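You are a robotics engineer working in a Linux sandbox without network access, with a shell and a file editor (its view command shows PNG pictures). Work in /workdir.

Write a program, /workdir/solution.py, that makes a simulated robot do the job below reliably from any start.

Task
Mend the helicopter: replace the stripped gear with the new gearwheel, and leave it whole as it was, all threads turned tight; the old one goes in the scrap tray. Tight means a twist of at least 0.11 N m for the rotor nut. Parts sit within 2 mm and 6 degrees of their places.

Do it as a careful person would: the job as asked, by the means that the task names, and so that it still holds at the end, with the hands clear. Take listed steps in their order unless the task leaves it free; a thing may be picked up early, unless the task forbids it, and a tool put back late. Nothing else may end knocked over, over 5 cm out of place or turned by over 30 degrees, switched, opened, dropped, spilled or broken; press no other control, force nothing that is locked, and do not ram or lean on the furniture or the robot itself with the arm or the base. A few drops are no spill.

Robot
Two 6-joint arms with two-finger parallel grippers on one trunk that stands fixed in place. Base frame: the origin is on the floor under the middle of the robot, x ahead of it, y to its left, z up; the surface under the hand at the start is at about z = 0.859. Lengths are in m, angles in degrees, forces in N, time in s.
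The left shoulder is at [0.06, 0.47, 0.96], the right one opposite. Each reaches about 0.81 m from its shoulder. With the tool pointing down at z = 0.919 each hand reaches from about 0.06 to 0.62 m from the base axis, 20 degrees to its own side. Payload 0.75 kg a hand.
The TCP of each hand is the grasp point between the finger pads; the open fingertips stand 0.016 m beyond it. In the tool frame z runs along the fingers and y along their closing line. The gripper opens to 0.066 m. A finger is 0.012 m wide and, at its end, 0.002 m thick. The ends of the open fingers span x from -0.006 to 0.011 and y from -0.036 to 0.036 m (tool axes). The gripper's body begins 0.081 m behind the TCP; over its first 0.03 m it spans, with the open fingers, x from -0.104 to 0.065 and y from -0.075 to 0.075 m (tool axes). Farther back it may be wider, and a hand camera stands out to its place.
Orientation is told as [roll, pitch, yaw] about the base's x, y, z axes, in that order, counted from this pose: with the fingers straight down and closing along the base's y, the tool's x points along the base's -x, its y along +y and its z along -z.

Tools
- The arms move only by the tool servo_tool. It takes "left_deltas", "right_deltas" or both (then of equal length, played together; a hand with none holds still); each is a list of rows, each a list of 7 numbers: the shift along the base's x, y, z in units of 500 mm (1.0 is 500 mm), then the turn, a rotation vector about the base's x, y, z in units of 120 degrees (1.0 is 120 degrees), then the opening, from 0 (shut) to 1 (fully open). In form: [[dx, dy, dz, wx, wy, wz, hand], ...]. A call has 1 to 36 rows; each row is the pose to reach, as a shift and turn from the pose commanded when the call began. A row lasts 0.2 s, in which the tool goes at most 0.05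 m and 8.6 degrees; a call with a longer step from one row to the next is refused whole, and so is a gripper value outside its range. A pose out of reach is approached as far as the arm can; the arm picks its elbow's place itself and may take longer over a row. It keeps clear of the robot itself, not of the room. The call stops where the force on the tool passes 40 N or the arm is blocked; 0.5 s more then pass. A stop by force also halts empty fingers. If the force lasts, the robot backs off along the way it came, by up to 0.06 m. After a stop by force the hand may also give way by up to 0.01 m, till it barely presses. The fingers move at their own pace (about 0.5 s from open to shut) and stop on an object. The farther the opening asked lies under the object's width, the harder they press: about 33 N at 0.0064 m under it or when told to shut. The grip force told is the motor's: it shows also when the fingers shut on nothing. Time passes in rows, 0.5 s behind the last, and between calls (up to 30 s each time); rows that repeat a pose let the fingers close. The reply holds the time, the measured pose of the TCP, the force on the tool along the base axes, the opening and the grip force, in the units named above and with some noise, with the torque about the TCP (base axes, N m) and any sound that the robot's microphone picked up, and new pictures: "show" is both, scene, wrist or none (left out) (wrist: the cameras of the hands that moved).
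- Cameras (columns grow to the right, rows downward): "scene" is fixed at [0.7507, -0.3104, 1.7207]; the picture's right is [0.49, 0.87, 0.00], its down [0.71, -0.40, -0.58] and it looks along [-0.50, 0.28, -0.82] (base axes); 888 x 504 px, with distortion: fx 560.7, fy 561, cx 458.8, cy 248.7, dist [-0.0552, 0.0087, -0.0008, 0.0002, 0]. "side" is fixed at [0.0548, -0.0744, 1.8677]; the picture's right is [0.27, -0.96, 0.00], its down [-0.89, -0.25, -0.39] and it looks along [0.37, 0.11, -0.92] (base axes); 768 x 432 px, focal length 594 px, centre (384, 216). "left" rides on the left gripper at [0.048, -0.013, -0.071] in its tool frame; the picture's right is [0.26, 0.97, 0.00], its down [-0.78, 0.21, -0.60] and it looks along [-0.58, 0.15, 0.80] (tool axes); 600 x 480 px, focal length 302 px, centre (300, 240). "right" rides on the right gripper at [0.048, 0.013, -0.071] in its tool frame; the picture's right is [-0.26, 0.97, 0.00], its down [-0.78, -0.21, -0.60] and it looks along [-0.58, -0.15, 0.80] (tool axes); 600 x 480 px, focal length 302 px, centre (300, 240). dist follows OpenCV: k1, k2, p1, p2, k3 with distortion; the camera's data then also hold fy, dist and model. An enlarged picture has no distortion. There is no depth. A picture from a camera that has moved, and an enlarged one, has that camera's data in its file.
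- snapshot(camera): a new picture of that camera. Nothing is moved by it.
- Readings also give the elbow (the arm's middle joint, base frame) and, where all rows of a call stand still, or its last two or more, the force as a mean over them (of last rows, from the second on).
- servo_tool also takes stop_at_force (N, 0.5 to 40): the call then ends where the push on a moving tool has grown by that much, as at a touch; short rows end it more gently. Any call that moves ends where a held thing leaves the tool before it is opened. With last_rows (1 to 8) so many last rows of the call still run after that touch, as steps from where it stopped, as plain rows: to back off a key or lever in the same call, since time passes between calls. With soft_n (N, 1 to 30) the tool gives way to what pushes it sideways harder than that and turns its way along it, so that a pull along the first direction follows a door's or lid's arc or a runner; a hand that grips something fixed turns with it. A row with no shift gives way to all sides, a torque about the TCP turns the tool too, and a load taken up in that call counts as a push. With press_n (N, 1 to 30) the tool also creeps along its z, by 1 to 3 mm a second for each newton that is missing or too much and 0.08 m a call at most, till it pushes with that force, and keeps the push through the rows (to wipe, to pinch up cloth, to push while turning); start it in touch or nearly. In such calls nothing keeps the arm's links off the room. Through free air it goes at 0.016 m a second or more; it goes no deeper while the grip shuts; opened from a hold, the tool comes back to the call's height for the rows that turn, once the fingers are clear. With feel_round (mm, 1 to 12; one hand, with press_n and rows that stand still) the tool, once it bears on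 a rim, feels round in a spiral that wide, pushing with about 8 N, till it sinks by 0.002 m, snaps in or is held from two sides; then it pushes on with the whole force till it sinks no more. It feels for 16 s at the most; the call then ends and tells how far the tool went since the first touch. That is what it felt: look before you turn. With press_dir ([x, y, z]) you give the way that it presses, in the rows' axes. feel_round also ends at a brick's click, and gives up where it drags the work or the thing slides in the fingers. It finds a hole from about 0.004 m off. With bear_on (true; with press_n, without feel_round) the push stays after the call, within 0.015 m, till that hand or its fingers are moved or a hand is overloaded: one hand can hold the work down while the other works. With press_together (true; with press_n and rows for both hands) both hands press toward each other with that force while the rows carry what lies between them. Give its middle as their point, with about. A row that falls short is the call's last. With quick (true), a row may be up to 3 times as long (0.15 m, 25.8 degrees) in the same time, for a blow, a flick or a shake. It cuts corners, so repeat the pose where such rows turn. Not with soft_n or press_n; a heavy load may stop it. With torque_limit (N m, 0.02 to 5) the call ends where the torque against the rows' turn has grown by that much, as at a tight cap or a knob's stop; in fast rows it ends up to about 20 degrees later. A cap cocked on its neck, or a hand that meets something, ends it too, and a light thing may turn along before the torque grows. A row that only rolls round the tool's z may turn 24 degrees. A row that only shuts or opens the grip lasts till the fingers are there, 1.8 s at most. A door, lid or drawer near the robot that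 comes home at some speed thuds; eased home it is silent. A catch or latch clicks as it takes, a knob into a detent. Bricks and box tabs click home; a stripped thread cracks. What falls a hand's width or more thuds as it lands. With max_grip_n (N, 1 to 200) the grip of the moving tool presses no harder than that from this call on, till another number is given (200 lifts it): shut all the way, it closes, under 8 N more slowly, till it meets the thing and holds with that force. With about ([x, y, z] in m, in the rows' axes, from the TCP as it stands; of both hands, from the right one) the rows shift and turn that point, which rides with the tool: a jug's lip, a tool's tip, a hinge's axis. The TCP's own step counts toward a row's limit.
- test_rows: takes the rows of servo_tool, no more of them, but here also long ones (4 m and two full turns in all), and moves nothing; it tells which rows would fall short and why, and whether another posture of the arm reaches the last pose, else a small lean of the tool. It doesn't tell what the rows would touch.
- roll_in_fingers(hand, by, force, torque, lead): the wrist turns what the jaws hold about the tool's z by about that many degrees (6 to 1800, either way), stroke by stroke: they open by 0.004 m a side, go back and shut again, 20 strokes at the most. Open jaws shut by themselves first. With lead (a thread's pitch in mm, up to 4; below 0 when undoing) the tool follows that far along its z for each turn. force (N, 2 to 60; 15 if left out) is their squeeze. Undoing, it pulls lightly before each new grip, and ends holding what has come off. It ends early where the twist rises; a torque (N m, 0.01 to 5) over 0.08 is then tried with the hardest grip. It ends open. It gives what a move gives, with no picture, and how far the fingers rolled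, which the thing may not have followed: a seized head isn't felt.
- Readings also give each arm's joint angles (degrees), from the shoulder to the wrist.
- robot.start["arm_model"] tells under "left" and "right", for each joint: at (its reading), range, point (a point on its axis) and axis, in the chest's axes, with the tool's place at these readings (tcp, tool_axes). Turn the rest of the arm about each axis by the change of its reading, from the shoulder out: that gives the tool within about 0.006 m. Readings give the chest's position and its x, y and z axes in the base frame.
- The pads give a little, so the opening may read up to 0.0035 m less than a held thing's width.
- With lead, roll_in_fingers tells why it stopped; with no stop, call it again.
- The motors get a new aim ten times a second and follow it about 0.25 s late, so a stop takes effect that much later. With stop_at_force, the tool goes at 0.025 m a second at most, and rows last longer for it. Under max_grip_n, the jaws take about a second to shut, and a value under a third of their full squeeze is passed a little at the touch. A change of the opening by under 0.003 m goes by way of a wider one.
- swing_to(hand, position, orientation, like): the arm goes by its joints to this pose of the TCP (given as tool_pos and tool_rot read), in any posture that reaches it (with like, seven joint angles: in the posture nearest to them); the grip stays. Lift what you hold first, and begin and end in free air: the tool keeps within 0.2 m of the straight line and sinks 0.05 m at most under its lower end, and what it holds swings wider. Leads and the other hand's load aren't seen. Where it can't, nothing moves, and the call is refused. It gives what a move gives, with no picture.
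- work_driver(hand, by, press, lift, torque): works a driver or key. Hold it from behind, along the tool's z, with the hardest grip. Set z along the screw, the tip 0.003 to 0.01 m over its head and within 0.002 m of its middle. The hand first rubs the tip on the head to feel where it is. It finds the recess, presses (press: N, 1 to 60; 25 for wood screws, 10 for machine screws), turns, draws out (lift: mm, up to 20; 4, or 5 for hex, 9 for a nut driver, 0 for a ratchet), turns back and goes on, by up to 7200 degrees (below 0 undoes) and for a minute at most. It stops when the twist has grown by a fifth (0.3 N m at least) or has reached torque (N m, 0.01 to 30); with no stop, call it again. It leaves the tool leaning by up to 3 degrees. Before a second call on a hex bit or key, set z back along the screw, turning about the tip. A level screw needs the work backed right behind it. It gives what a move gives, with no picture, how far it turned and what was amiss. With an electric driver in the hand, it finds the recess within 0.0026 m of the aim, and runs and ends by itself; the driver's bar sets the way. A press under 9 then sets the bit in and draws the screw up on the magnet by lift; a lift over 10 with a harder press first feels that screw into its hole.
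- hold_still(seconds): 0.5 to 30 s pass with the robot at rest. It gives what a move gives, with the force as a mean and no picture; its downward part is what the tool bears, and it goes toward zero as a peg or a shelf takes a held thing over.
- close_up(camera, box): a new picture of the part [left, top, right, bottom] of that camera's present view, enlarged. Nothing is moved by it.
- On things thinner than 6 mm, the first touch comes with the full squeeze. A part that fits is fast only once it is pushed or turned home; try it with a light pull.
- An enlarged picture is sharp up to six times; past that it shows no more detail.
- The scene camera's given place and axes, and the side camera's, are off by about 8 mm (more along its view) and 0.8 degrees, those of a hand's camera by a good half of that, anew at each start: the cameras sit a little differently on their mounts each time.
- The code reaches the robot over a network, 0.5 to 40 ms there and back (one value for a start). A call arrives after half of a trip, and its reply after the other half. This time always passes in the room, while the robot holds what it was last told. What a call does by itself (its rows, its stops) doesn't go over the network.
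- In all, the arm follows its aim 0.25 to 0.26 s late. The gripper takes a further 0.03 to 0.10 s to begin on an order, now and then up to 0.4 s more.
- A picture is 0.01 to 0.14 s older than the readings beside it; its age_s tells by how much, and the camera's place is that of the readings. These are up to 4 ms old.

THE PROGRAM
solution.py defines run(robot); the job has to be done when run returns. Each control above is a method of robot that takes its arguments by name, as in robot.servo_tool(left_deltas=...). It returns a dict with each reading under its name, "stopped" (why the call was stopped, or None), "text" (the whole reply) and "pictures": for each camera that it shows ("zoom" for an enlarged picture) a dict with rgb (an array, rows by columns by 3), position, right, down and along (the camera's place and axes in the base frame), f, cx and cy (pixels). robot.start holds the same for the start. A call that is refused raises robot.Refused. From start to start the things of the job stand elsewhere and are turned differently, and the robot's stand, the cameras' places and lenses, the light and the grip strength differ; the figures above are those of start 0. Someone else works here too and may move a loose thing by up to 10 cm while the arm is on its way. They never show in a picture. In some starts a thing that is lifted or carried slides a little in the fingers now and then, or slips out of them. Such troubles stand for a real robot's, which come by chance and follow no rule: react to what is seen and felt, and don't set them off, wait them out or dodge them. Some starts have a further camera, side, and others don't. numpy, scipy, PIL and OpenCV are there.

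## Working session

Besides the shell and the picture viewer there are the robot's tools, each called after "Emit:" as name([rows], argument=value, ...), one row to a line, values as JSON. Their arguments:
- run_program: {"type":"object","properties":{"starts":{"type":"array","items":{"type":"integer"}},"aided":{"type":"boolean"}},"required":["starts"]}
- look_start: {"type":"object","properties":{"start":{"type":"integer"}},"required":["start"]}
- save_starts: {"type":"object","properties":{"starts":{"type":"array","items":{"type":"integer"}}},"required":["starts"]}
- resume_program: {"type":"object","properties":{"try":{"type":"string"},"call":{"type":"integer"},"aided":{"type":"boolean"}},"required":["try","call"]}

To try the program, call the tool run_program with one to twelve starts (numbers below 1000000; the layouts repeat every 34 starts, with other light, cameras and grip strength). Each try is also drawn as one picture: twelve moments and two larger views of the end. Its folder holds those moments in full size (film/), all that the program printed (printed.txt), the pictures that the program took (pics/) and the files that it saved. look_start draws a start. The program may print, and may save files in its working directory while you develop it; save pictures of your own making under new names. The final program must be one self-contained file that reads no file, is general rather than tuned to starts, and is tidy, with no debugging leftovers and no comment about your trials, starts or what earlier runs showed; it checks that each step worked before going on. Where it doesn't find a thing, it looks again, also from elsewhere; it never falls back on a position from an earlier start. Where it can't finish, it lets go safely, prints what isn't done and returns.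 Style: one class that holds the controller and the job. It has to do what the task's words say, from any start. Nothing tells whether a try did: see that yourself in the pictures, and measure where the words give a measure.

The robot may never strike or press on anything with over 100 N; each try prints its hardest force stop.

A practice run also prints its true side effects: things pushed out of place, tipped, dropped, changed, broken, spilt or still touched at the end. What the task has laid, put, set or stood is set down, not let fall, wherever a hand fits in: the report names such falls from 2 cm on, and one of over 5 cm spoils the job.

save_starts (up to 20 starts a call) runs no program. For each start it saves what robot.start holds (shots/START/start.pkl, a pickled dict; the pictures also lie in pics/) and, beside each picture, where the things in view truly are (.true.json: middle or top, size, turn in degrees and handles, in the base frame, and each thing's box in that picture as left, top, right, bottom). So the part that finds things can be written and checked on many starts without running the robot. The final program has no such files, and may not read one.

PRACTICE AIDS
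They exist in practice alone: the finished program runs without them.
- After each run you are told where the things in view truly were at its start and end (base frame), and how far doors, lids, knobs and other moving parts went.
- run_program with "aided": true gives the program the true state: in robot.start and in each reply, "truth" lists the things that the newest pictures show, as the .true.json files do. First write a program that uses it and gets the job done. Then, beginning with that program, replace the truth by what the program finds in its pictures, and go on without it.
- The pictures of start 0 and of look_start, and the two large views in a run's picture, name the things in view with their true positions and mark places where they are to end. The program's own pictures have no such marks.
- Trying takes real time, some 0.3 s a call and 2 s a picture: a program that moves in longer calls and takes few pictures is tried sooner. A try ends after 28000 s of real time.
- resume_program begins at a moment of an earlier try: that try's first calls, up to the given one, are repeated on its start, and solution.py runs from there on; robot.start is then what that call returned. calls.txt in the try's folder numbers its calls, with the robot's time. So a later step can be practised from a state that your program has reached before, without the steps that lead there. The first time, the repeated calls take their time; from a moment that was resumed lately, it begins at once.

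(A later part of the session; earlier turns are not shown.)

```bash
cd /workdir; cat src/e_*.py src/f_*.py
```

```text
# ---------------------------------------------------------------- controller and job

SIDES = ("left", "right")
OTHER = dict(zip(SIDES, SIDES[::-1]))
BENCH = 868.0  # nominal height of the work board
DEPTHS = (0, 18, 36)  # how far under it a part is sought, for it may have fallen over the front edge
CRUISE = 168.0  # fingers and loads travel this high over it
LIGHT_GRIP, GRIP, FIRM_GRIP = 6.0, 25.0, 200.0  # N: to carry, to draw off or fit, to turn the nut
GAPE = 16.0  # how much wider than a part the jaws open round it
STROKE = 300.0  # degrees that the wrist turns the nut in one grip
THREAD_TURNS = 6.0  # from the nut's seat to where it comes off
TIGHT, JAM = 0.11, 0.08  # N m: the twist that is asked, and one that a free nut never needs
SWERVES = (0, 11, -11)  # degrees round the shoulder between views of one thing
TIPPING = (-38, 42)  # degrees that the hand leans before and after it tips the nut over
ASIDES = [(0, 0)] * 2 + [polar(radius, angle)[:2] for radius in (0.9, 1.6) for angle in (0, 180, 90, 270)]
MAP_LOW, MAP_SIZE, MAP_GRAIN = np.array([180.0, -500.0]), np.array([180, 520]), 3.0


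class Mechanic:
    """Keeps one estimate of arms, cameras and things, moves by it, and does the repair."""

    def __init__(self, robot):
        self.robot = robot
        self.random = np.random.default_rng(0)
        self.arms = {side: make_arm(robot.start, side) for side in SIDES}
        self.things = {**THINGS, **FINGERS}
        self.nodes = {}
        self.doubt = np.zeros((0, 0))
        self.take_readings(robot.start)
        for side, arm in self.arms.items():
            arm.mount = inv(forward(arm, arm.joints)[0]) @ camera_pose(robot.start["pictures"][side])
            self.distrust(side)
        self.refresh_hands()
        self.place("scene camera", None, camera_pose(robot.start["pictures"]["scene"]), spread(8, 0.8))
        self.bench = BENCH
        self.bare = np.zeros(MAP_SIZE[::-1], bool)
        self.working, self.calibrated = "left", set()
        self.mishaps = 0
        self.home = None
        self.nut_turns = 0.0
        self.twists = []

    # ------------------------------------------------------------ the estimate

    def place(self, name, parent, pose, sigma):
        """Put a thing at a pose in its parent's frame, forgetting what was known of it."""
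        if name in self.nodes:
            slot = self.nodes[name].slot
        else:
            slot = slice(len(self.doubt), len(self.doubt) + 6)
            self.doubt = np.pad(self.doubt, (0, 6))
        self.nodes[name] = SimpleNamespace(parent=parent, pose=pose, slot=slot)
        self.doubt[slot, :] = self.doubt[:, slot] = 0
        self.loosen(name, sigma)

    def loosen(self, name, sigma):
        slot = self.nodes[name].slot
        self.doubt[slot, slot] += np.diag(sigma ** 2)

    def distrust(self, side):
        """Forget what is known of the errors in an arm's readings and its camera's mount."""
        self.arms[side].offset[:] = 0
        self.place(f"{side} arm", None, None, np.radians([1.0, 0.6, 0.6, 2.5, 2.5, 2.5]))
        self.place(f"{side} camera", side, self.arms[side].mount, spread(4, 0.5))

    def stand(self, name, pose, mm, degrees, height=0.0):
        """Believe a thing to stand upright on the bench, under a pose."""
        place = (*pose[:2, 3], self.bench + height)
        self.place(name, None, upright(place, heading(pose)), spread((mm, mm, 1), (0.1, 0.1, degrees)))

    def suppose(self, name, pose):
        """Believe a thing to stand somewhere near a pose; at the board's edge a part may lie lower."""
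        brink = name in PARTS and pose[0, 3] < self.front_edge() + 30
        self.stand(name, pose, 12, 4, brink * min(pose[2, 3] - self.bench, 0))
        self.loosen(name, spread((0, 0, 8 if brink else 2), 0))

    def lost(self, name):
        slot = self.nodes[name].slot
        return self.doubt[slot, slot][0, 0] > 10 ** 2

    def spin(self, name, degrees):
        node, change = self.nodes[name], adjoint(upright(degrees=-degrees))
        node.pose = node.pose @ upright(degrees=degrees)
        self.doubt[node.slot] = change @ self.doubt[node.slot]
        self.doubt[:, node.slot] = self.doubt[:, node.slot] @ change.T

    def thread(self, name, height, degrees=0.0):
        """Believe a part to be on the mast."""
        self.place(name, "helicopter", upright((0, 0, height), degrees), spread(0.2, (0.2, 0.2, 1)))

    def on_mast(self, name):
        return inv(self.pose("helicopter")) @ self.pose(name)

    def load(self, side):
        return (self.group(side)[1:] or [None])[0]

    def chain(self, name):
        """A thing's pose in the base frame, and the twist that each unknown gives it."""
        if name is None:
            return np.eye(4), np.zeros((6, len(self.doubt)))
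        node = self.nodes[name]
        pose, slopes = self.chain(node.parent)
        if node.pose is None:
            arm = self.arms[name.split()[0]]
            pose, slopes[:, node.slot] = forward(arm, arm.joints + arm.offset)
        else:
            pose = pose @ node.pose
            slopes[:, node.slot] = adjoint(pose)
        return pose, slopes

    def pose(self, name):
        return self.chain(name)[0]

    def group(self, name):
        """A thing and the parts that sit on it."""
        return [name] + [n for n in THINGS if n in self.nodes and self.nodes[n].parent == name]

    def correct(self, step):
        for name, node in self.nodes.items():
            if node.pose is None:
                self.arms[name.split()[0]].offset += step[node.slot]
            else:
                node.pose = node.pose @ twist(step[node.slot])

    def remember(self):
        return ({name: SimpleNamespace(**vars(node)) for name, node in self.nodes.items()},
                [arm.offset.copy() for arm in self.arms.values()], self.doubt.copy(), self.things["nut"])

    def recall(self, memory):
        nodes, offsets, doubt, self.things["nut"] = memory
        self.nodes = {name: SimpleNamespace(**vars(node)) for name, node in nodes.items()}
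        self.doubt = doubt.copy()
        for arm, offset in zip(self.arms.values(), offsets):
            arm.offset = offset.copy()

    # ------------------------------------------------------------ seeing

    def photograph(self, camera):
        reply = self.robot.snapshot(camera=camera)
        return make_view(reply["pictures"][camera], f"{camera} camera")

    def enlarge(self, view, point, times):
        half = view.size / times / 2
        middle = np.clip(project(view, carry(inv(self.pose(view.camera)), point)), half, view.size - half)
        corners = np.r_[middle - half, middle + half].tolist()
        reply = self.robot.close_up(camera=view.camera.split()[0], box=corners)
        return make_view(reply["pictures"]["zoom"], view.camera)

    def edges_in_sight(self, view, name, alone=False):
        """Where the edges of a thing should show, and how they move with the unknowns."""
        shape, (pose, slopes) = self.things[name].shape, self.chain(name)
        camera, camera_slopes = self.chain(view.camera)
        eye, to_camera = camera[:3, 3], inv(camera)
        local = outline(shape, carry(inv(pose), eye))
        points = carry(pose, local)
        seen = carry(to_camera, points)
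        pixels = project(view, seen)
        along = project(view, carry(to_camera @ pose, local + 0.1 * shape.along)) - pixels
        good = (seen[:, 2] > 10) & (norm(along, axis=1) * seen[:, 2] / view.f > 0.03)
        if not alone:
            good &= (pixels > 3).all(1) & (pixels < view.size - 4).all(1)
        for other in [name] if alone else [n for n in self.nodes if n in self.things]:
            into = inv(self.pose(other))
            apart = not self.nodes[name].parent and other not in self.group(name)
            skin = -1.0 if "finger" in other and other != name else -2.0 if apart else 0.35
            good[good] = ~hidden(self.things[other].shape, carry(into, points[good]), carry(into, eye), skin)
        points, seen, normals = points[good], seen[good], unit(along[good])[:, ::-1] * [-1, 1]
        pull = np.c_[normals, -(normals * seen[:, :2]).sum(1) / seen[:, 2]] * (view.f / seen[:, 2:])
        pull = pull @ camera[:3, :3].T
        return SimpleNamespace(local=local[good], pixels=pixels[good], normals=normals,
                               slopes=np.c_[pull, np.cross(points, pull)] @ (slopes - camera_slopes))

    def fit(self, views, names, widths=(4, 2.5, 1.5, 1.0), head_start=None):
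        """Refine the estimate so that the things' edges fall on edges in the views."""
        total = np.zeros(len(self.doubt)) if head_start is None else head_start.copy()
        self.correct(total)
        identity, firmness = np.eye(len(total)), np.zeros_like(self.doubt)
        for width in widths:
            found = [(view, self.edges_in_sight(view, name)) for view in views for name in names]
            found = [(e.slopes, *steps_along(view, e.pixels, e.normals, int(3 * width + 2)))
                     for view, e in found if len(e.pixels)]
            if not found:
                return
            slopes, offsets, weights = (np.vstack(column) for column in zip(*found))
            sigma = np.clip(1.5 * np.sqrt((slopes @ self.doubt * slopes).sum(1)), 1.0, width)
            step = np.zeros_like(total)
            for _ in range(4):
                left = offsets - (slopes @ step)[:, None]
                share = weights * np.exp(-0.5 * (left / sigma[:, None]) ** 2)
                mass = share.sum(1)
                miss = (share * left).sum(1) / (mass + 1e-9) + slopes @ (step + total)
                trust = mass / (mass + 0.15) / (1.8 * sigma) ** 2
                firmness = slopes.T @ (slopes * trust[:, None])
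                step = solve(identity + self.doubt @ firmness, self.doubt @ (slopes.T @ (trust * miss))) - total
            self.correct(step)
            total += step
        self.doubt = solve(identity + self.doubt @ firmness, self.doubt)
        self.doubt = (self.doubt + self.doubt.T) / 2

    def evidence(self, view, name):
        """For each sample of a thing's edges, how well it shows where it is believed to be."""
        if not hasattr(view, "sharp"):
            view.sharp = edge_maps(view.tones, 0)
        edges = self.edges_in_sight(view, name)
        u, v = np.round(edges.pixels).astype(int).T
        return view.sharp[direction(edges.normals), v, u]

    def match(self, view, names):
        scores = np.concatenate([self.evidence(view, name) for name in names])
        return scores.sum() / max(len(scores), 25)

    def coloured(self, view, name):
        """Whether a small loose part shows its colour where it is believed to be; others pass by shape."""
        about = self.things[name]
        if name not in PARTS or name == "rotor head" or self.nodes[name].parent:
            return True
        pixels = project(view, carry(inv(self.pose(view.camera)) @ self.pose(name), about.paint))
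        return tint(sample(view.tones, pixels[None]), about.colour).mean() > 0.2

    def sight_heading(self, view, name):
        """Try every heading of a part against a view, and keep one that shows clearly better."""
        period, scores = self.things[name].period, []
        for _ in range(period // 2):
            scores.append(self.match(view, [name]))
            self.spin(name, 2)
        best = 2 * np.argmax(scores) * (max(scores) > scores[0] + 0.025)
        self.spin(name, wrap(best, period) - period)

    def sight_boss(self, view):
        """Either way up the nut has the same outline: see whether its boss is on top."""
        memory, score, about = self.remember(), self.evidence(view, "nut").sum(), self.things["nut"]
        other = self.things["nut"] = NUTS[2 - about.quarters]
        self.nodes["nut"].pose = self.nodes["nut"].pose @ frame((0, 0, about.middle - other.middle))
        self.fit([view], ["nut"])
        if self.evidence(view, "nut").sum() < score + 3:
            self.recall(memory)

    def guesses(self, view, names, count=3):
        """Likely corrections of the estimate, found by trying many against the view's edges."""
        if not hasattr(view, "soft"):
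            view.soft = edge_maps(view.tones, 2)
        (pose, slopes), (camera, camera_slopes) = self.chain(names[0]), self.chain(view.camera)
        edges = [self.edges_in_sight(view, name, alone=len(names) == 1) for name in names]
        points = np.vstack([carry(inv(pose) @ self.pose(n), e.local) for n, e in zip(names, edges)])
        layers = direction(np.vstack([e.normals for e in edges]))
        if len(points) < 10:
            return []
        some = self.random.permutation(len(points))[:160]
        points, layers = points[some].astype(np.float32), layers[some]
        slopes = inv(adjoint(pose)) @ (slopes - camera_slopes)
        covariance = slopes @ self.doubt @ slopes.T + np.diag(spread(0.05, 0.02) ** 2)
        root, seen = np.linalg.cholesky(covariance), inv(camera) @ pose
        maps = np.pad(view.soft, ((0, 0), (1, 1), (1, 1)))

        def score(draws):
            steps = draws @ root.T
            axes = (seen[:3, :3] @ Rotation.from_rotvec(steps[:, 3:]).as_matrix()).astype(np.float32)
            spots = points @ axes.transpose(0, 2, 1) + carry(seen, steps[:, :3])[:, None].astype(np.float32)
            pixels = np.clip(project(view, spots) + 1.5, 0, view.size + 1).astype(np.int32)
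            return maps[layers, pixels[..., 1], pixels[..., 0]].mean(1) - 0.002 * (draws ** 2).sum(1)

        draws = self.random.normal(size=(12000, 6)) * 1.3
        scores = np.concatenate([score(some) for some in np.split(draws, 6)])
        best = np.argsort(-scores)[:40]
        draws, scores = draws[best], scores[best]
        for stride in (0.4, 0.25, 0.15, 0.1, 0.06, 0.03):
            trials = draws[:, None] + stride * self.random.normal(size=(len(draws), 40, 6))
            trials[:, 0] = draws
            scores = score(trials.reshape(-1, 6)).reshape(len(draws), -1)
            draws, scores = trials[np.arange(len(draws)), scores.argmax(1)], scores.max(1)
        chosen = []
        for step in draws[np.argsort(-scores)] @ root.T:
            pixels = project(view, carry(seen @ twist(step), points))
            if len(chosen) < count and all(np.median(norm(pixels - p, axis=1)) > 4 for _, p in chosen):
                chosen.append((step, pixels))
        return [self.doubt @ slopes.T @ solve(covariance, step) for step, _ in chosen]

    def lock(self, view, names):
        """Search widely for things that stand together, keep the best fit and rate it."""
        memory = self.remember()
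        results = [(0.0, memory)]
        for guess in self.guesses(view, names):
            self.fit([view], names, head_start=guess)
            results.append((self.match(view, names), self.remember()))
            self.recall(memory)
        score, memory = max(results, key=lambda result: result[0])
        self.recall(memory)
        return score

    def sight_fingers(self, side):
        """Find how the hand camera is mounted from the dark outline of the fingers."""
        view = self.photograph(side)
        light = cv2.GaussianBlur(view.tones[..., 0], (0, 0), 1.5)
        camera = self.nodes[view.camera]
        fingers, points, normals = [f"{side} finger 1", f"{side} finger -1"], [], []
        for name in fingers:
            edges = self.edges_in_sight(view, name, alone=True)
            seen = inv(camera.pose) @ self.nodes[name].pose
            inside = project(view, carry(seen, [3, 6 * int(name.split()[-1]), -4]))
            outward = np.sign(((edges.pixels - inside) * edges.normals).sum(1))
            points.append(carry(seen, edges.local))
            normals.append(edges.normals * outward[:, None])
        grid = np.stack(np.meshgrid(*[np.arange(-12, 12.1)] * 3), -1).reshape(-1, 3)
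        pixels, normals = project(view, np.vstack(points) - grid[:, None]), np.vstack(normals)
        contrast = sample(light, pixels + 4 * normals) - sample(light, pixels - 4 * normals)
        guess = np.zeros(len(self.doubt))
        guess[camera.slot][:3] = grid[np.clip(contrast, -0.6, 0.6).mean(1).argmax()]
        self.fit([view], fingers, head_start=guess)
        return self.match(view, fingers)

    # ------------------------------------------------------------ finding

    def overhead(self, view, low, size, grain, height):
        """The view's tones on a level grid above the bench, and where it covers the grid."""
        xs, ys = np.meshgrid(*(low[k] + grain * np.arange(size[k]) for k in (0, 1)))
        seen = carry(inv(self.pose(view.camera)), np.dstack([xs, ys, 0 * xs + self.bench + height]))
        pixels = np.clip(project(view, seen), -10, 2000)
        return sample(view.tones, pixels), sample(view.open, pixels, cv2.BORDER_CONSTANT) > 0

    def blank_others(self, view, name):
        """Close a view to the search for a thing wherever it shows other known things."""
        view.open[:] = 1
        for other in set(self.nodes) & set(self.things) - set(self.group(name)):
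            into = inv(self.pose(view.camera)) @ self.pose(other)
            for corners in (carry(into, body.corners) for body in self.things[other].shape.solids):
                if corners[:, 2].min() > 5 and not self.lost(other):
                    cv2.fillConvexPoly(view.open, cv2.convexHull(project(view, corners).astype(np.int32)), 0)
        view.open = cv2.erode(view.open, np.ones((9, 9)))

    def template(self, name):
        """Edges of a thing and its parts as seen from above, and the points that show colours."""
        marks, poses = [], {n: inv(self.pose(name)) @ self.pose(n) for n in self.group(name)}
        for part, pose in poses.items():
            shape, about = self.things[part].shape, self.things[part]
            points = carry(pose, outline(shape, ZENITH))
            normals = np.cross(shape.along @ pose[:3, :3].T, [0, 0, 1])
            good = norm(normals, axis=1) > 0.7
            for other, place in poses.items():
                good &= ~hidden(self.things[other].shape, carry(inv(place), points), ZENITH, 0.35)
            marks += [(point, normal, None) for point, normal in zip(points[good], normals[good])]
        marks = [marks[k] for k in self.random.permutation(len(marks))[:140]]
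        for part, pose in poses.items():
            marks += [(point, np.zeros(3), self.things[part].colour) for point in carry(pose, self.things[part].paint)]
        return marks

    def front_edge(self):
        return MAP_LOW[0] + MAP_GRAIN * self.bare.any(0).argmax()

    def scan(self, view, name, middle, reach, count=3):
        """Score, pose and model for likely places of a thing within reach (x, y) of the middle."""
        self.blank_others(view, name)
        found, believed = [], self.things[name]
        for about in NUTS[:2] if name == "nut" else [believed]:
            self.things[name] = about
            for depth in DEPTHS if name in PARTS and self.bare.any() else [0]:
                found += [(score, pose, about)
                          for score, pose in self.scan_level(view, name, middle, reach, -depth, count)
                          if not depth or pose[0, 3] < self.front_edge() + 30]
        self.things[name] = believed
        return sorted(found, key=lambda hit: -hit[0])[:count + 1]

    def scan_level(self, view, name, middle, reach, height, count):
        marks = self.template(name)
        radius = max(norm(point[:2]) for point, _, _ in marks)
        grain = 3.0 if radius > 100 else 1.5
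        pad, size = int(radius / grain) + 2, (2 * np.broadcast_to(reach, 2) / grain).astype(int)
        low = np.asarray(middle[:2]) - reach
        half = self.things[name].period / 2
        headings = heading(self.pose(name)) + np.arange(-half, half, np.degrees(2.5 * grain / radius))
        scores = np.zeros((len(headings), size[1], size[0]), np.float32)
        paints = sum(colour is not None for _, _, colour in marks)
        for level in {round(point[2] / 5) for point, _, _ in marks}:
            points, normals, colours = zip(*(mark for mark in marks if round(mark[0][2] / 5) == level))
            tones, covered = self.overhead(
                view, low - pad * grain, size + 2 * pad, grain, height + np.mean(points, 0)[2])
            edges = edge_maps(tones, 1) * covered / (len(marks) - paints)
            tints = {colour: tint(tones, colour) * covered * (0.3 / paints) for colour in colours if colour}
            for score, degrees in zip(scores, headings):
                pose = upright(degrees=degrees)
                spots = np.round(carry(pose, points)[:, :2] / grain).astype(int) + pad
                for (u, v), layer, colour in zip(spots, direction(carry(pose, normals)), colours):
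                    score += (tints[colour] if colour else edges[layer])[v:v + size[1], u:u + size[0]]
        best, found = scores.max(0), []
        for _ in range(count):
            v, u = np.unravel_index(best.argmax(), best.shape)
            place = (*(low + grain * np.array([u, v])), self.bench + height)
            found.append((best[v, u], upright(place, headings[scores[:, v, u].argmax()])))
            cv2.circle(best, (int(u), int(v)), int(25 / grain), -1, -1)
        return found

    def trials(self, view, name, reach):
        """Fit a thing to a view in ever bolder ways; yields how well it shows after each."""
        names, memory, parent = self.group(name), self.remember(), self.nodes[name].parent
        slack = {None: spread((1, 1, 0.03), (0.01, 0.01, 1)),
                 "helicopter": spread((0, 0, 0.5), (0, 0, 1.5))}.get(parent, spread(0.35, 0.7))
        self.loosen(name, slack)
        self.fit([view], names)
        yield self.match(view, names)
        self.recall(memory)
        self.loosen(name, 6 * slack)
        yield self.lock(view, names)
        self.recall(memory)
        if parent == "helicopter" or "rotor head" in names:
            spinning = name if parent else "rotor head"
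            self.sight_heading(view, spinning)
            self.loosen(spinning, spread(0, (0, 0, 10)))
            self.lock(view, [spinning])
            self.loosen(name, slack)
            self.fit([view], names)
            yield self.match(view, names)
            self.recall(memory)
        hits = self.scan(view, name, self.pose(name)[:, 3], reach) if reach else []
        level = [(pose, about, 0) for _, pose, about in hits if self.vacant(name, pose)]
        askew = [(pose, about, 8) for pose, about, _ in [(self.pose(name), self.things[name], 0)] + level[:2]]
        for pose, self.things[name], lean in level + askew * (name in PARTS and not parent):
            self.suppose(name, pose)
            self.loosen(name, spread((0, 0, lean), (lean, lean, 0)))
            yield self.lock(view, names) - 0.005 * lean
            self.recall(memory)

    def vacant(self, name, pose):
        """Whether no other known thing stands where this one seems to be."""
        return all(norm(self.pose(other)[:2, 3] - pose[:2, 3]) > 25 for other in THINGS
                   if other in self.nodes and self.nodes[other].parent is None
                   and other != name and "scrap tray" not in (name, other))

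    def confirm(self, view, name, reach=0, least=0.33):
        """Refine a thing's pose from a view; where it doesn't show, nothing changes."""
        kept = memory = self.remember()
        bar = min(least, 0.27)  # right where the thing is expected, less proof will do
        for score in self.trials(view, name, reach):
            if score > bar and self.coloured(view, name):
                bar, kept = score + 0.04, self.remember()
                if score > 0.47:
                    break
            bar = max(bar, least)
        self.recall(kept)
        if kept is memory:
            return False
        if name == "swashplate":
            self.sight_heading(view, name)
        if name == "nut" and self.nodes[name].parent != "helicopter" and not self.things[name].square:
            self.sight_boss(view)
        return True

    def viewpoint(self, side, name, swerve):
        """A tool pose, swerve degrees round the shoulder, from which the camera faces a thing."""
        arm, target = self.arms[side], self.pose(name)[:3, 3]
        radius = min(norm((target - arm.shoulder)[:2]) - (30 if name in PARTS else 45), 480)
        x, y, _ = arm.shoulder + polar(radius, azimuth(arm, target) + swerve)
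        return pointing_down((x, y, self.bench + 215), np.degrees(np.arctan2(target[1] - y, target[0] - x)))

    def survey(self, side, pose):
        """A view from a pose, with the fingers wide apart if they are empty."""
        self.travel(side, pose)
        if self.arms[side].opening < 1 and not self.load(side):
            self.set_jaws(side, 66)
        return self.photograph(side)

    def sweep(self, side):
        """Views of the whole bench that a hand can reach."""
        arm = self.arms[side]
        for aside in (-440, -410, -280, -140, 0, 140, 280, 410, 440):
            place = (min(330, arm.shoulder[0] + np.sqrt(480 ** 2 - aside ** 2)), arm.shoulder[1] + aside)
            if -350 < place[1] < 800:
                degrees = aside / (20 if abs(aside) < 440 else 7)
                yield self.survey(side, pointing_down((*place, self.bench + 235), degrees))

    def overview(self, views, name):
        """Likely places of a thing in views from the scene camera, the best first."""
        hits = [hit for view in views for hit in self.scan(view, name, (380, 200), np.array([280, 720]))]
        return [pose for _, pose, _ in sorted(hits, key=lambda hit: -hit[0])]

    def leads(self, name):
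        """Places where a lost thing may be: from the scene camera, then from sweeps of the bench."""
        self.rest(self.working)
        yield from self.overview([self.photograph("scene")], name)
        for side in SIDES if name in PARTS else [self.working]:
            if name in PARTS:
                self.employ(side)
            hits = [hit for view in self.sweep(side)
                    for hit in self.scan(view, name, self.pose(side)[:2, 3] + (120, 0), 180, 1)]
            yield from (pose for score, pose, _ in sorted(hits, key=lambda hit: -hit[0])[:4] if score > 0.5)

    def shows(self, name, swerve, reach=0):
        return self.confirm(self.survey(self.working, self.viewpoint(self.working, name, swerve)), name, reach)

    def visit(self, name):
        """Whether a thing shows from two sides near where it is believed to be."""
        distances = {side: norm((self.pose(name)[:3, 3] - arm.shoulder)[:2]) for side, arm in self.arms.items()}
        if min(distances.values()) < 200 or (name == "scrap tray" and distances[self.working] > 720):
            return False
        if name in PARTS:
            self.employ(min(SIDES, key=lambda side: distances[side] - 150 * (side == self.working)))
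        return any(self.shows(name, first, reach=140)
                   and any(self.shows(name, second) for second in SWERVES if second != first) for first in SWERVES)

    def find(self, name):
        """Look for a thing on the bench where it is believed to be, then everywhere."""
        self.open_empty_hands()
        if self.visit(name):
            return
        for pose in self.leads(name):
            if self.vacant(name, pose):
                self.suppose(name, pose)
                if self.visit(name):
                    return
        raise RuntimeError(f"the {name} is nowhere to be seen")

    def look(self, side, name=None, closely=False):
        """Refine the poses of a thing and of what the hand holds; a thing that has gone is sought."""
        view, load = self.photograph(side), self.load(side)
        base = name and (self.nodes[name].parent or name)
        if load:
            self.confirm(view, load, least=0.2)
        if base and not self.confirm(view, base):
            before = self.pose(base)
            self.find(base)
            if base == "helicopter" and norm(gap(self.pose(base), before)[:2]) > 25:
                self.home = self.pose(base)  # someone has put it elsewhere
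            raise InterruptedError(f"the {base} was not where it had been")
        if base != name and not self.confirm(view, name, least=0.2):
            self.suppose(name, self.pose(name))
            self.find(name)
            raise InterruptedError(f"the {name} was not on the mast")
        if closely:
            self.look_closely(view, load or name, (self.group(base) if base else []) + self.group(side)[1:])

    def look_closely(self, view, middle, names):
        self.fit([self.enlarge(view, carry(self.pose(middle), (0, 0, 8)), 2.2)], names)

    def chart(self, view):
        """Note where a view shows bare bench."""
        tones, covered = self.overhead(view, MAP_LOW, MAP_SIZE, MAP_GRAIN, 0)
        slope = norm(np.dstack([cv2.Sobel(tones, -1, 1, 0), cv2.Sobel(tones, -1, 0, 1)]), axis=2) / 8
        plain = covered & (slope < 0.045) & (tones[..., 0] > -0.9) & (tint(tones, "plain") > 0.2)
        plain = cv2.morphologyEx(plain.astype(np.uint8), cv2.MORPH_OPEN, np.ones((3, 3)))
        count, patches = cv2.connectedComponents(plain, connectivity=4)
        if count > 1:
            known = np.flatnonzero(np.bincount(patches[self.bare], minlength=count)[1:] > 150)
            self.bare |= np.isin(patches - 1, [*known, np.bincount(patches.ravel())[1:].argmax()])
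```

```bash
cd /workdir; cat src/g_*.py src/h_*.py
```

```text
    # ------------------------------------------------------------ moving

    def take_readings(self, reply):
        self.reply = reply
        for side, arm in self.arms.items():
            axes = Rotation.from_euler("xyz", reply[f"{side}_tool_rot"], degrees=True).as_matrix()
            pose = frame(np.array(reply[f"{side}_tool_pos"]) * 1e3, axes @ DOWN)
            arm.joints = backward(arm, pose, np.radians(reply[f"{side}_joint angles"])[JOINTS])
            arm.width = reply[f"{side}_width"] * 1e3

    def refresh_hands(self):
        for side, arm in self.arms.items():
            self.place(side, f"{side} arm", np.eye(4), spread(0.3, 0.12))
            for s in (1, -1):
                self.place(f"{side} finger {s}", side, frame((0, s * arm.width / 2, 0)), spread((0, 0.3, 0), 0))

    def command(self, tool, **arguments):
        self.take_readings(getattr(self.robot, tool)(**arguments))
        self.refresh_hands()
        return self.reply

    def play(self, side, aims, degrees_a_row=8, **options):
        """Send the arm through commanded poses."""
        arm, limit = self.arms[side], np.array([45.0, np.radians(degrees_a_row)])
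        rows, last = [], arm.aim
        for aim in aims:
            step = gap(aim, last)
            count = int(np.ceil(max(1, *(norm(step.reshape(2, 3), axis=1) / limit))))
            rows += [moved(last, step * (k + 1) / count) for k in range(count)]
            last = aim
        while rows:
            deltas = []
            while rows and len(deltas) < 36:
                delta = gap(rows[0], arm.aim) / np.repeat([500, np.radians(120)], 3)
                if norm(delta.reshape(2, 3), axis=1).max() > 0.95:
                    break
                deltas.append([*delta.tolist(), arm.opening])
                last = rows.pop(0)
            stopped = self.command("servo_tool", **{f"{side}_deltas": deltas}, **options)["stopped"]
            arm.aim = last
            if not stopped and norm(gap(last, aim_for(arm, arm.joints))[:3]) > 30:
                stopped = "it fell short"
            if stopped:
                self.command("hold_still", seconds=1.0)
                arm.way[:], arm.astray = 0, True
                arm.aim = aim_for(arm, arm.joints)
            name = self.load(side)
            if name and arm.width < self.things[name].across - 5:
                self.release(name)
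                raise InterruptedError(f"the {name} slipped out of the fingers")
            if stopped:
                raise InterruptedError(f"the {side} arm stopped: {stopped}")

    def round_mast(self, name):
        x, y, z = self.on_mast(name)[:3, 3]
        return np.hypot(x, y) < 4 and z < MAST_TOP + 10

    def release(self, name):
        """Believe a part that has left the hand to have sunk straight down."""
        if self.round_mast(name):
            self.thread(name, THREAD_TOP if name == "nut" else self.things[name].seat, heading(self.on_mast(name)))
        else:
            self.suppose(name, self.pose(name))

    def glide(self, side, *goals, pace=25.0, free=True):
        """Move the tool straight through poses, at pace mm a row, leading each joint by its friction."""
        arm, aims = self.arms[side], []
        joints = arm.joints + arm.offset
        start = forward(arm, joints)[0]
        self.loosen(f"{side} arm", np.full(6, np.radians(0.006) * np.sqrt(norm(gap(goals[-1], start)[:3]))))
        for goal in goals:
            step = gap(goal, start)
            count = int(np.ceil(max(1, norm(step[:3]) / pace, norm(step[3:]) * 200 / pace)))
            for k in range(count):
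                pose = moved(start, step * (k + 1) / count)
                if headroom(arm, pose) < -30:
                    raise RuntimeError(f"the {side} arm does not reach so far")
                ahead = backward(arm, raised(pose, min(0, headroom(arm, pose))), joints)
                moving = np.abs(ahead - joints) > np.radians(0.06) / count
                arm.way = np.where(moving, np.sign(ahead - joints), arm.way)
                joints = ahead
                aims.append(aim_for(arm, joints - arm.offset))
            start = goal
        self.play(side, aims + aims[-1:] * 3)
        if free:
            miss = np.clip(arm.joints + arm.offset - joints, -0.01, 0.01)
            arm.trim = np.clip(arm.trim + 0.35 * miss, -0.012, 0.012)

    def cruising(self, side, pose):
        """The pose raised so that fingers and load clear everything, as far as the arm reaches."""
        arm, load, points = self.arms[side], self.load(side), FINGERTIP[None]
        if load:
            points = np.vstack([points, carry(self.nodes[load].pose, self.things[load].bulk)])
        for _ in range(3):
            pose = moved(pose, overbend(arm, pose))
            rise = max(0.0, self.bench + CRUISE - carry(pose, points)[:, 2].min())
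            pose = raised(pose, min(rise, headroom(arm, pose)))
        return pose

    def route(self, side, start, goal):
        """The corners of the way between two places; a small load goes round the nose, not over it."""
        if self.load(side) in (None, "rotor head"):
            return np.array([start, goal])
        mast = self.pose("helicopter")
        ends = carry(inv(mast), [start, goal])[:, :2]
        order = np.argsort(norm(ends, axis=1))
        (near, far), back = ends[order], np.sign(mast[0, 0])
        corners = [carry(mast, (65 * back, y, CRUISE + 15)) for y in (50, 170)
                   if norm(near) < 30 and abs(far[0]) < 65 and far[1] > y + 20]
        corners = [corner for corner in corners if headroom(self.arms[side], pointing_down(corner)) > -10]
        return np.array([start, *corners[::order[1] - order[0]], goal])

    def travel(self, side, goal):
        """Rise, and go over everything to above a pose; the wrist never rolls through its limit."""
        arm = self.arms[side]
        if arm.astray:
            self.glide(side, self.cruising(side, self.pose(side)), pace=8, free=False)
            self.swing(side, forward(arm, arm.joints)[0], np.degrees(np.insert(arm.joints, 2, 0)))
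        start = self.pose(side)
        spin = (wrist_roll(arm, goal) + azimuth(arm, goal[:3, 3])
                - wrist_roll(arm, start) - azimuth(arm, start[:3, 3]))
        lean = turn([0, 0, np.radians(-spin)]) @ gap(goal, upright(degrees=spin) @ start)[3:]
        corners = self.route(side, start[:3, 3], goal[:3, 3])
        covered = np.r_[0, np.cumsum(norm(np.diff(corners[:, :2], axis=0), axis=1) + 0.01)]
        count = int(np.ceil(max(covered[-1] / 24, abs(spin) / 7, np.degrees(norm(lean)) / 5)))

        def under_way(share):
            x, y = (np.interp(share * covered[-1], covered, corners[:, k]) for k in (0, 1))
            z = start[2, 3] + share * (goal[2, 3] - start[2, 3])
            return upright((x, y, z), spin * share) @ frame(axes=turn(lean * share) @ start[:3, :3])

        self.glide(side, *(self.cruising(side, under_way(share)) for share in (0, 0, *np.linspace(0, 1, count + 1))))

    def swing(self, side, aim, posture):
        """Command a pose outright, so that the steps that follow count from a known one."""
        arm = self.arms[side]
        angles = Rotation.from_matrix(aim[:3, :3] @ DOWN).as_euler("xyz", degrees=True)
        arm.astray = False
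        self.command("swing_to", hand=side, position=(aim[:3, 3] / 1e3).tolist(), orientation=angles.tolist(),
                     like=[float(angle) for angle in posture])
        arm.aim, arm.trim = aim, np.zeros(6)

    def rest(self, side):
        """Go high and to the side, out of the way of the other arm and the scene camera."""
        arm, outward = self.arms[side], 25 if side == "left" else -25
        goal = pointing_down((*(arm.shoulder + polar(260, outward))[:2], BENCH + 280), outward)
        if arm.aim is None:
            self.swing(side, goal, (-25, -15, 0, 90, 0, 105, 0))
        else:
            self.travel(side, goal)

    def roll(self, side, degrees, **options):
        """Turn the wrist alone, counterclockwise as seen from above."""
        arm = self.arms[side]
        count = 1 + int(abs(degrees) / 20.5)
        aims = [arm.aim @ upright(degrees=-degrees * (k + 1) / count) for k in range(count)]
        arm.way[5] = np.sign(degrees * forward(arm, arm.joints)[1][5, 5])
        self.play(side, aims + aims[-1:] * 2, degrees_a_row=23, **options)

    def bear(self, side, newtons):
        """Lean down on what the hand holds or touches; with 0, neither push nor pull."""
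        arm = self.arms[side]
        pose, screws = forward(arm, arm.joints + arm.offset)
        levers = -(adjoint(frame(-pose[:3, 3])) @ screws)[2] / 1e3
        arm.way = np.where(np.abs(levers) > 0.08, np.sign(levers * newtons), 0)
        step = gap(aim_for(arm, arm.joints + newtons * levers / STIFFNESS), arm.aim)
        self.play(side, [moved(arm.aim, step * share) for share in (0.4, 0.7, 1.0)])

    def set_jaws(self, side, width, **options):
        arm = self.arms[side]
        arm.opening = float(np.clip(width / 66, 0, 1))
        self.play(side, [arm.aim] * 4, **options)

    def open_empty_hands(self):
        for side, arm in self.arms.items():
            if arm.opening == 0 and not self.load(side):
                self.set_jaws(side, arm.width + GAPE)

    def settle(self, side, goal, within=1.0, level=1.8):
        """Bring the fingertips to rest at the goal, coming slowly from above."""
        for lenience in (1, 1, 1, 1.2, 1.5, 2, 2.5, 3):
            miss = carry(self.pose(side), FINGERTIP) - carry(goal, FINGERTIP)
            aside, above = norm(miss[:2]), miss[2]
            if aside < within * lenience and abs(above) < level + lenience - 1:
                return
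            if abs(above) < level:
                self.glide(side, raised(goal, above), pace=0.5)
                continue
            if above < 4:
                self.glide(side, raised(goal, 6), pace=4)
            self.glide(side, goal, pace=1.0)
        raise InterruptedError(f"the {side} hand does not get to its place")

    # ------------------------------------------------------------ handling parts

    def surroundings(self, *ignored):
        """Points on all known things but the ignored ones, and under them, for the hand comes from above."""
        names = [name for name in THINGS if name in self.nodes and name not in ignored]
        points = np.vstack([np.zeros(3)] + [carry(self.pose(name), self.things[name].bulk) for name in names])
        layers = [points] + [points[points[:, 2] > self.bench + drop] - (0, 0, drop) for drop in (30, 60, 90)]
        if self.pose(ignored[0])[2, 3] < self.bench - 8:
            board = MAP_LOW + np.argwhere(self.bare[::2, ::2])[:, ::-1] * 2 * MAP_GRAIN
            layers.append(np.insert(board, 2, self.bench, axis=1))
        return np.vstack(layers)

    def overhang(self, name):
        """The shift that brings a loose part out from under other things, so that it can be lifted."""
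        points = carry(self.pose(name), self.things[name].bulk)
        under = np.any([hidden(self.things[other].shape, carry(inv(self.pose(other)), points), ZENITH, -1)
                        for other in ("helicopter", "rotor head") if other != name], axis=0)
        if self.nodes[name].parent or not under.any():
            return np.zeros(3)
        way = unit((self.pose(name)[:3, 3] - points[under].mean(0)) * (1, 1, 0))
        return way * ((points[under] @ way).max() - (points @ way).min() + 6)

    def merit(self, side, pose, width, obstacles):
        """How well a tool pose suits: room for jaws opened to a width, reach to spare and an easy wrist."""
        arm = self.arms[side]
        spare, roll = headroom(arm, pose), abs(wrist_roll(arm, pose))
        if spare < 20 or roll > 155 or overbend(arm, raised(pose, 35)).any():
            return -1e3
        room = room_for_hand(carry(inv(pose), obstacles), width)
        if room < -3:
            return -1e3
        short = max(0.0, self.bench + CRUISE + 12 - pose[2, 3] - spare)
        return room + 3 * min(room - 8, 0) - 0.12 * short - 0.03 * roll

    def grip_pose(self, name, degrees, lean):
        """The tool's pose on a part; degrees count from the heading of a square part."""
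        about, pose = self.things[name], self.pose(name)
        height = about.grip + 6 * np.sin(np.radians(abs(lean)))
        degrees += heading(pose) if about.square else 0
        tip = FINGERTIP * (name != "nut" or lean != 0, 1, 1)  # the nut is held on the wrist's own axis
        return pointing_down(pose[:3, 3] + (0, 0, height), degrees, lean) @ frame(-tip)

    def choose_grip(self, side, name, stretching=False):
        """The best heading and lean for the hand, if any; a stretching hand leans to reach farther."""
        about, mounted = self.things[name], self.nodes[name].parent == "helicopter"
        obstacles = self.surroundings(*(self.group("helicopter") if mounted else [name]))
        whim = 0 if mounted else 4 * max(self.mishaps - 2, 0)  # a grip that keeps failing gives way to others
        turns = range(-90, 270, 60 if about.period == 120 else 180) if about.square else range(0, 360, 10)
        stretching |= (side, name) == ("left", "old gear")  # it has to go to the middle of the bench
        leans = about.leans if not stretching else (18,) if mounted else (18, 30)

        def worth(grip):
            odd = about.square and grip[0] != -90
            merit = self.merit(side, self.grip_pose(name, *grip), about.across + GAPE, obstacles)
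            return merit - 0.2 * grip[1] - 8 * odd + whim * self.random.normal()

        grip = max(((degrees, lean) for degrees in turns for lean in leans), key=worth)
        return grip if worth(grip) > -500 else None

    def approach(self, side, name, goal, shut=False):
        """Bring the fingers to a part; goal gives the tool's pose from the latest estimate."""
        def look_again(mm):
            planned = goal()
            self.look(side, name)
            if (norm(gap(goal(), planned).reshape(2, 3), axis=1) > (mm, np.radians(15))).any():
                raise InterruptedError(f"the {name} does not lie as it did")

        self.set_jaws(side, 0 if shut else self.things[name].across + GAPE)
        back = goal()[:3, 2] * (-180, -180, 0)  # from there a leaning hand's camera has the part in view
        self.travel(side, frame(back) @ goal())
        look_again(25)
        self.glide(side, self.cruising(side, goal()), raised(goal(), 16), pace=8)
        look_again(9)
        self.glide(side, goal(), pace=1.5)
        self.settle(side, goal())

    def close_on(self, side, name, newtons):
        self.bear(side, 0)
        self.set_jaws(side, 0, max_grip_n=newtons)
        if abs(self.arms[side].width + 1 - self.things[name].across) > 4:
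            raise InterruptedError(f"the fingers missed the {name}")
        if self.nodes[name].parent and self.fingertip_height(self.pose(side)) < self.things[name].seat:
            raise InterruptedError(f"the fingers reach below the {name}")
< truncated lines 278-288 >
... of reach")
        self.approach(side, name, lambda: self.grip_pose(name, *grip))

    def pick(self, side, name, stretching=False):
        """Grip a part and draw it off the mast, or lift it from the bench."""
        self.reach_for(side, name, stretching)
        mounted = self.nodes[name].parent == "helicopter"
        self.close_on(side, name, GRIP if mounted else LIGHT_GRIP)
        start = frame(self.overhang(name)) @ self.pose(side)
        self.take_hold(side, name)
        rise = (MAST_TOP + 8 if mounted else 30) - self.on_mast(name)[2, 3]
        self.glide(side, raised(start, 8), pace=2, free=False)
        self.glide(side, raised(start, min(rise, headroom(self.arms[side], start))), pace=5, free=False)
        self.set_jaws(side, 0, max_grip_n=LIGHT_GRIP)
        self.look(side, "helicopter" if mounted else None, closely=True)

    def ways_out(self, name):
        """Ways to drag a part into the open: their worth, the hand, its pose on the part's top and the shift."""
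        pose, room, obstacles = self.pose(name), self.room_map(name), self.surroundings(name)
        tops = carry(pose, self.things[name].top)
        for shift in ring(0, 55, 24).points:
            top = tops[(tops @ shift).argmax()]
            u, v = np.clip((pose[:2, 3] + shift[:2] - MAP_LOW) / MAP_GRAIN, 0, MAP_SIZE - 1).astype(int)
            for side, degrees, lean in product(SIDES, range(0, 360, 30), (10, 25)):
                touch = pointing_down(top, degrees, lean) @ frame(-FINGER_HEEL)
                merit = min(self.merit(side, hand, 0, obstacles) for hand in (touch, frame(shift) @ touch))
                yield merit + min(room[v, u], 45), side, touch, shift

    def drag_clear(self, name):
        """Drag a part that no hand can get at into the open, with the shut fingertips pressed on its top."""
        worth, side, touch, shift = max(self.ways_out(name), key=lambda way: way[0])
        start = self.pose(name)
        if worth < -500:
            return self.suppose(name, start)
        self.employ(side)
        self.approach(side, name, lambda: frame(self.pose(name)[:3, 3] - start[:3, 3]) @ raised(touch, 5), shut=True)
        pressed = raised(self.pose(side), -10)
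        self.suppose(name, frame(shift) @ start)
        self.glide(side, pressed, frame(shift) @ pressed, pace=2, free=False)
        self.glide(side, raised(self.pose(side), 20), pace=4)

    def holding(self, name, pose):
        """The tool's pose that puts a held part at a pose."""
        return pose @ inv(self.nodes[name].pose)

    def room_map(self, name):
        """How far each cell of the bench is from its edge and from other things."""
        bare = self.bare.astype(np.uint8)
        for other in THINGS:
            if other in self.nodes and other != name:
                for body in self.things[other].shape.solids:
                    cells = (carry(self.pose(other), body.corners)[:, :2] - MAP_LOW) / MAP_GRAIN
                    cv2.fillConvexPoly(bare, cv2.convexHull(cells.round().astype(np.int32)), 0)
        return cv2.distanceTransform(np.pad(bare, 1), cv2.DIST_L2, 5)[1:-1, 1:-1] * MAP_GRAIN

    def reaches(self, side, place):
        arm = self.arms[side]
        return headroom(arm, pointing_down(place, azimuth(arm, place), 20)) > 70

    def choose_spot(self, side, name, shared=False, tipping=False):
        """A free place for a held part: one that both hands reach, or else one well back from the edge.

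        For tipping, the hand needs room to lean far to both sides.
        """
        about, mast = self.things[name], self.pose("helicopter")
        room, obstacles = self.room_map(name), self.surroundings(name)
        if name == "nut":  # it is picked up again with the rotor head back on the mast
            head = self.things["rotor head"]
            obstacles = np.vstack([obstacles, carry(raised(mast, head.seat), head.bulk)])
        cells = np.argwhere(room[::3, ::3] > 10)[:, ::-1] * 3
        places = MAP_LOW + cells * MAP_GRAIN
        radii = {hand: norm(places - arm.shoulder[:2], axis=1) for hand, arm in self.arms.items()}
        if shared:
            cost = 0.25 * np.maximum(*radii.values())
        else:
            cost = (0.08 * norm(places - mast[:2, 3], axis=1) + 0.5 * np.maximum(radii[side] - 490, 0)
                    + 0.6 * np.maximum(self.front_edge() + 130 - places[:, 0], 0))
        ground = about.bulk
        if tipping:
            ground = np.array(list(product((-40, 0, 40), range(-150, 151, 15), [0])))
        options = []
        for degrees in heading(mast) + np.arange(0, 360, 90 if about.square else 30):
            covered = np.round(carry(upright(degrees=degrees), ground)[:, :2] / MAP_GRAIN)
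            u, v = np.clip(cells[:, None] + np.unique(covered.astype(int), axis=0), 0, MAP_SIZE - 1).T
            margin = room[v, u].min(0)
            worth = np.minimum(margin, 14 if shared else 36) - cost - 1e3 * (margin < 5)
            for k in np.argsort(-worth)[:150:2]:
                spot = upright((*places[k], self.bench), degrees)
                hand, grip = self.holding(name, spot), raised(spot, about.grip + FINGERTIP[2])[:3, 3]
                later = ([pointing_down(grip, degrees - 90, lean) for lean in TIPPING] if tipping
                         else [pointing_down(grip, heading(hand))] * (not shared))
                if not shared or self.reaches(OTHER[side], spot[:3, 3]):
                    merit = min(self.merit(side, pose, about.across + GAPE, obstacles) for pose in [hand, *later])
                    options.append((worth[k] + merit, spot))
        worth, spot = max(options, key=lambda option: option[0], default=(-1e3, None))
        if worth < -500:
            raise RuntimeError(f"there is no free place for the {name}")
        return spot

    def set_down(self, side, name, spot, target=None):
        """Carry a held part to spot(), which may go by the latest estimate of a target, and leave it there."""
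        self.travel(side, self.holding(name, spot()))
        if target:
            self.look(side, target)
        self.lower(side, name, spot, target)

    def lower(self, side, name, spot, target=None):
        """Lower a held part until it or the fingertips touch down, let go, and see that it stays."""
        self.glide(side, self.holding(name, raised(spot(), 34 if target else 14)))
        self.look(side, target)
        floor = spot()[2, 3]
        stilts = max(0, floor - carry(self.holding(name, spot()), FINGERTIP)[2])
        self.glide(side, self.holding(name, raised(spot(), stilts - 3)), pace=1.5, free=False)
        if self.pose(name)[2, 3] > floor + stilts + 4 + self.mishaps:
            cell = (spot()[:2, 3] - MAP_LOW) / MAP_GRAIN
            self.bare[np.hypot(*(np.indices(self.bare.shape)[::-1].T - cell).T) < 6] = False
            raise InterruptedError(f"something is in the way of the {name}")
        self.bear(side, 0)
        self.stand(name, self.pose(name), 1.5, 3, floor - self.bench)
        self.let_go(side, name)
        self.look(side, name)

    def right_nut(self):
        """Tip a held nut that had fallen over back onto its foot, a quarter turn with each grip."""
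        spot = self.choose_spot("left", "nut", tipping=True)
        self.set_down("left", "nut", lambda: spot)
        for about in NUTS[self.things["nut"].quarters:0:-1]:
            degrees, after = heading(spot) * (not about.square) - 90, NUTS[about.quarters - 1]
            self.approach("left", "nut", lambda: self.grip_pose("nut", degrees, TIPPING[0]))
            self.close_on("left", "nut", LIGHT_GRIP)
            foot = upright(self.pose("nut")[:3, 3], heading(self.pose("left")) + 90)
            self.things["nut"], self.nodes["nut"].pose = after, foot @ tipped(90, after.middle, about.middle)
            self.take_hold("left", "nut")
            self.glide("left", raised(self.pose("left"), 30), pace=4, free=False)
            self.lower("left", "nut", lambda: spot @ tipped(90 + TIPPING[0] - TIPPING[1], after.middle, after.middle))

    def let_go(self, side, name):
        self.set_jaws(side, self.things[name].across + GAPE)
        self.glide(side, raised(self.pose(side), min(35, headroom(self.arms[side], self.pose(side)))), pace=6)

    def easiest_turn(self, side, name, pose, obstacles):
        """Of the headings at which a held part looks the same, the one that suits the hand."""
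        about = self.things[name]
        return max(range(0, 360, about.period), key=lambda degrees: (
            self.merit(side, self.holding(name, pose @ upright(degrees=degrees)), about.across + GAPE, obstacles)
            - 20 * (about.square and degrees != 0)))

    def over_mast(self, name, height, degrees, aside=(0, 0)):
        """The tool's pose that puts a held part at a height on the mast."""
        return self.holding(name, self.pose("helicopter") @ upright((*aside, height), degrees))

    def line_up(self, name, degrees, aside):
        self.look("left", "helicopter", closely=True)
        self.settle("left", self.over_mast(name, MAST_TOP + 5, degrees, aside), within=0.8, level=3)
        self.set_jaws("left", 0, max_grip_n=GRIP)

    def sinks_to(self, name, height, degrees, aside=(0, 0)):
        """Press a held part lightly down the mast; returns whether it got to the height."""
        self.glide("left", self.over_mast(name, height - 4, degrees, aside), pace=1.2, free=False)
        return self.on_mast(name)[2, 3] < height + 1.5

    def slide_on(self, name, degrees):
        """Put the part that the left hand holds over the mast and carry it down to its seat."""
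        seat = self.things[name].seat
        self.travel("left", self.over_mast(name, MAST_TOP + 6, degrees))
        for aside in ASIDES:
            self.line_up(name, degrees, aside)
            if self.sinks_to(name, MAST_TOP - 5, degrees, aside):
                break
            self.glide("left", self.over_mast(name, MAST_TOP + 9, degrees), pace=4, free=False)
        else:
            raise InterruptedError(f"the {name} did not find the mast")
        for aside in ASIDES * 2:
            if self.sinks_to(name, THREAD_FOOT - 5, degrees, aside):
                break
            self.glide("left", self.over_mast(name, THREAD_FOOT + 5, degrees), pace=2, free=False)
        else:
            raise InterruptedError(f"the {name} catches on the thread")
        self.glide("left", self.over_mast(name, seat + 16, degrees), pace=3, free=False)
        self.look("left", "helicopter")
        for spin in (0, 1.2, -1.2, 2.5, -2.5, 4, -4):
            self.glide("left", self.over_mast(name, seat + 13, degrees + spin), pace=2, free=False)
            if self.sinks_to(name, seat + 0.5, degrees + spin):
                return
        raise InterruptedError(f"the {name} did not go down to its seat")

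    # ------------------------------------------------------------ turning the nut

    def nut_pose(self, roll):
        """The tool's pose on the nut, the wrist's axis along the mast and the fingers clear of the head."""
        pose = self.grip_pose("nut", azimuth(self.arms["left"], self.pose("nut")[:3, 3]) + roll, 0)
        return raised(pose, max(0, THREAD_TOP - self.fingertip_height(pose)))

    def fingertip_height(self, pose):
        return carry(inv(self.pose("helicopter")) @ pose, FINGERTIP)[2]

    def grip_nut(self, roll):
        self.approach("left", "nut", lambda: self.nut_pose(roll))
        self.close_on("left", "nut", FIRM_GRIP)

    def regrip_nut(self, roll):
        self.set_jaws("left", self.things["nut"].across + 11)
        if self.fingertip_height(self.pose("left")) < THREAD_TOP - 2:
            self.glide("left", raised(self.pose("left"), 5), pace=2)
        self.roll("left", roll - wrist_roll(self.arms["left"], self.pose("left")))
        self.loosen("rotor head", spread(0, (0, 0, 2)))
        self.look("left", "nut")
        self.settle("left", self.nut_pose(roll))
        self.close_on("left", "nut", FIRM_GRIP)

    def turn_nut(self, degrees, **options):
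        """Roll the gripped nut along its thread, and note the wrist's twist where it tightens."""
        turns = degrees / 360
        height = self.on_mast("nut")[2, 3] + turns * (THREAD_TOP - THREAD_FOOT) / THREAD_TURNS
        self.thread("nut", np.clip(height, THREAD_FOOT, THREAD_TOP))
        self.nut_turns += turns
        self.roll("left", degrees, **options)
        if degrees < 0:
            self.twists.append(self.reply["left_wrist_torque"][2])

    def stroke(self, degrees):
        """One long turn, leaning on the nut and nudging the helicopter back to where it stood."""
        drift = gap(self.pose("helicopter"), self.home)[:2]
        if norm(drift) > 6:
            self.glide("left", frame((*unit(drift) * -2.0, 0)) @ self.pose("left"), pace=1, free=False)
        self.bear("left", 4)
        self.turn_nut(degrees, torque_limit=JAM if self.nut_turns > 0.5 else 5)
        self.bear("left", 0)

    def height_of_held_nut(self):
        view = self.photograph("left")
        if not self.confirm(view, "helicopter"):
            return np.nan
        self.look_closely(view, "nut", self.group("helicopter"))
        return self.on_mast("nut")[2, 3]

    def comes_off(self):
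        """Pull lightly on the gripped nut; if it leaves the mast, the hand keeps it."""
        start, height = self.pose("left"), self.on_mast("nut")[2, 3]
        self.take_hold("left", "nut")
        before = self.height_of_held_nut()
        self.glide("left", raised(start, 8), pace=2, free=False)
        self.loosen("helicopter", spread((1, 1, 2), 0))
        rise = self.height_of_held_nut() - before
        self.stand("helicopter", self.pose("helicopter"), 1, 1)
        if rise > 3:
            self.nut_turns = THREAD_TURNS
            return True
        self.thread("nut", height)
        self.glide("left", start, pace=2, free=False)
        if np.isnan(rise):
            raise InterruptedError("the helicopter does not show under the nut")
        return False

    def dragged(self, degrees):
        """Whether the helicopter has turned with the nut, away from a heading."""
        self.loosen("helicopter", spread(0, (0, 0, 4)))
        self.look("left", "helicopter")
        return wrap(degrees - heading(self.pose("helicopter"))) > 2.5

    def creep(self, newtons):
        """Turn the nut on in short steps, leaning on it; once it resists, returns the twist beyond friction."""
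        arm, start, reached = self.arms["left"], heading(self.pose("helicopter")), None
        self.bear("left", newtons)
        while (reached is None and wrist_roll(arm, self.pose("left")) > -STROKE / 2
               and self.fingertip_height(self.pose("left")) > THREAD_FOOT + 1):
            self.turn_nut(-6)
            felt = np.mean(self.twists[-2:]) - np.median(self.twists)
            if felt > 1.7 * TIGHT or ((felt > TIGHT / 2 or len(self.twists) % 4 == 0) and self.dragged(start)):
                reached = felt
        self.bear("left", 0)
        return reached
```

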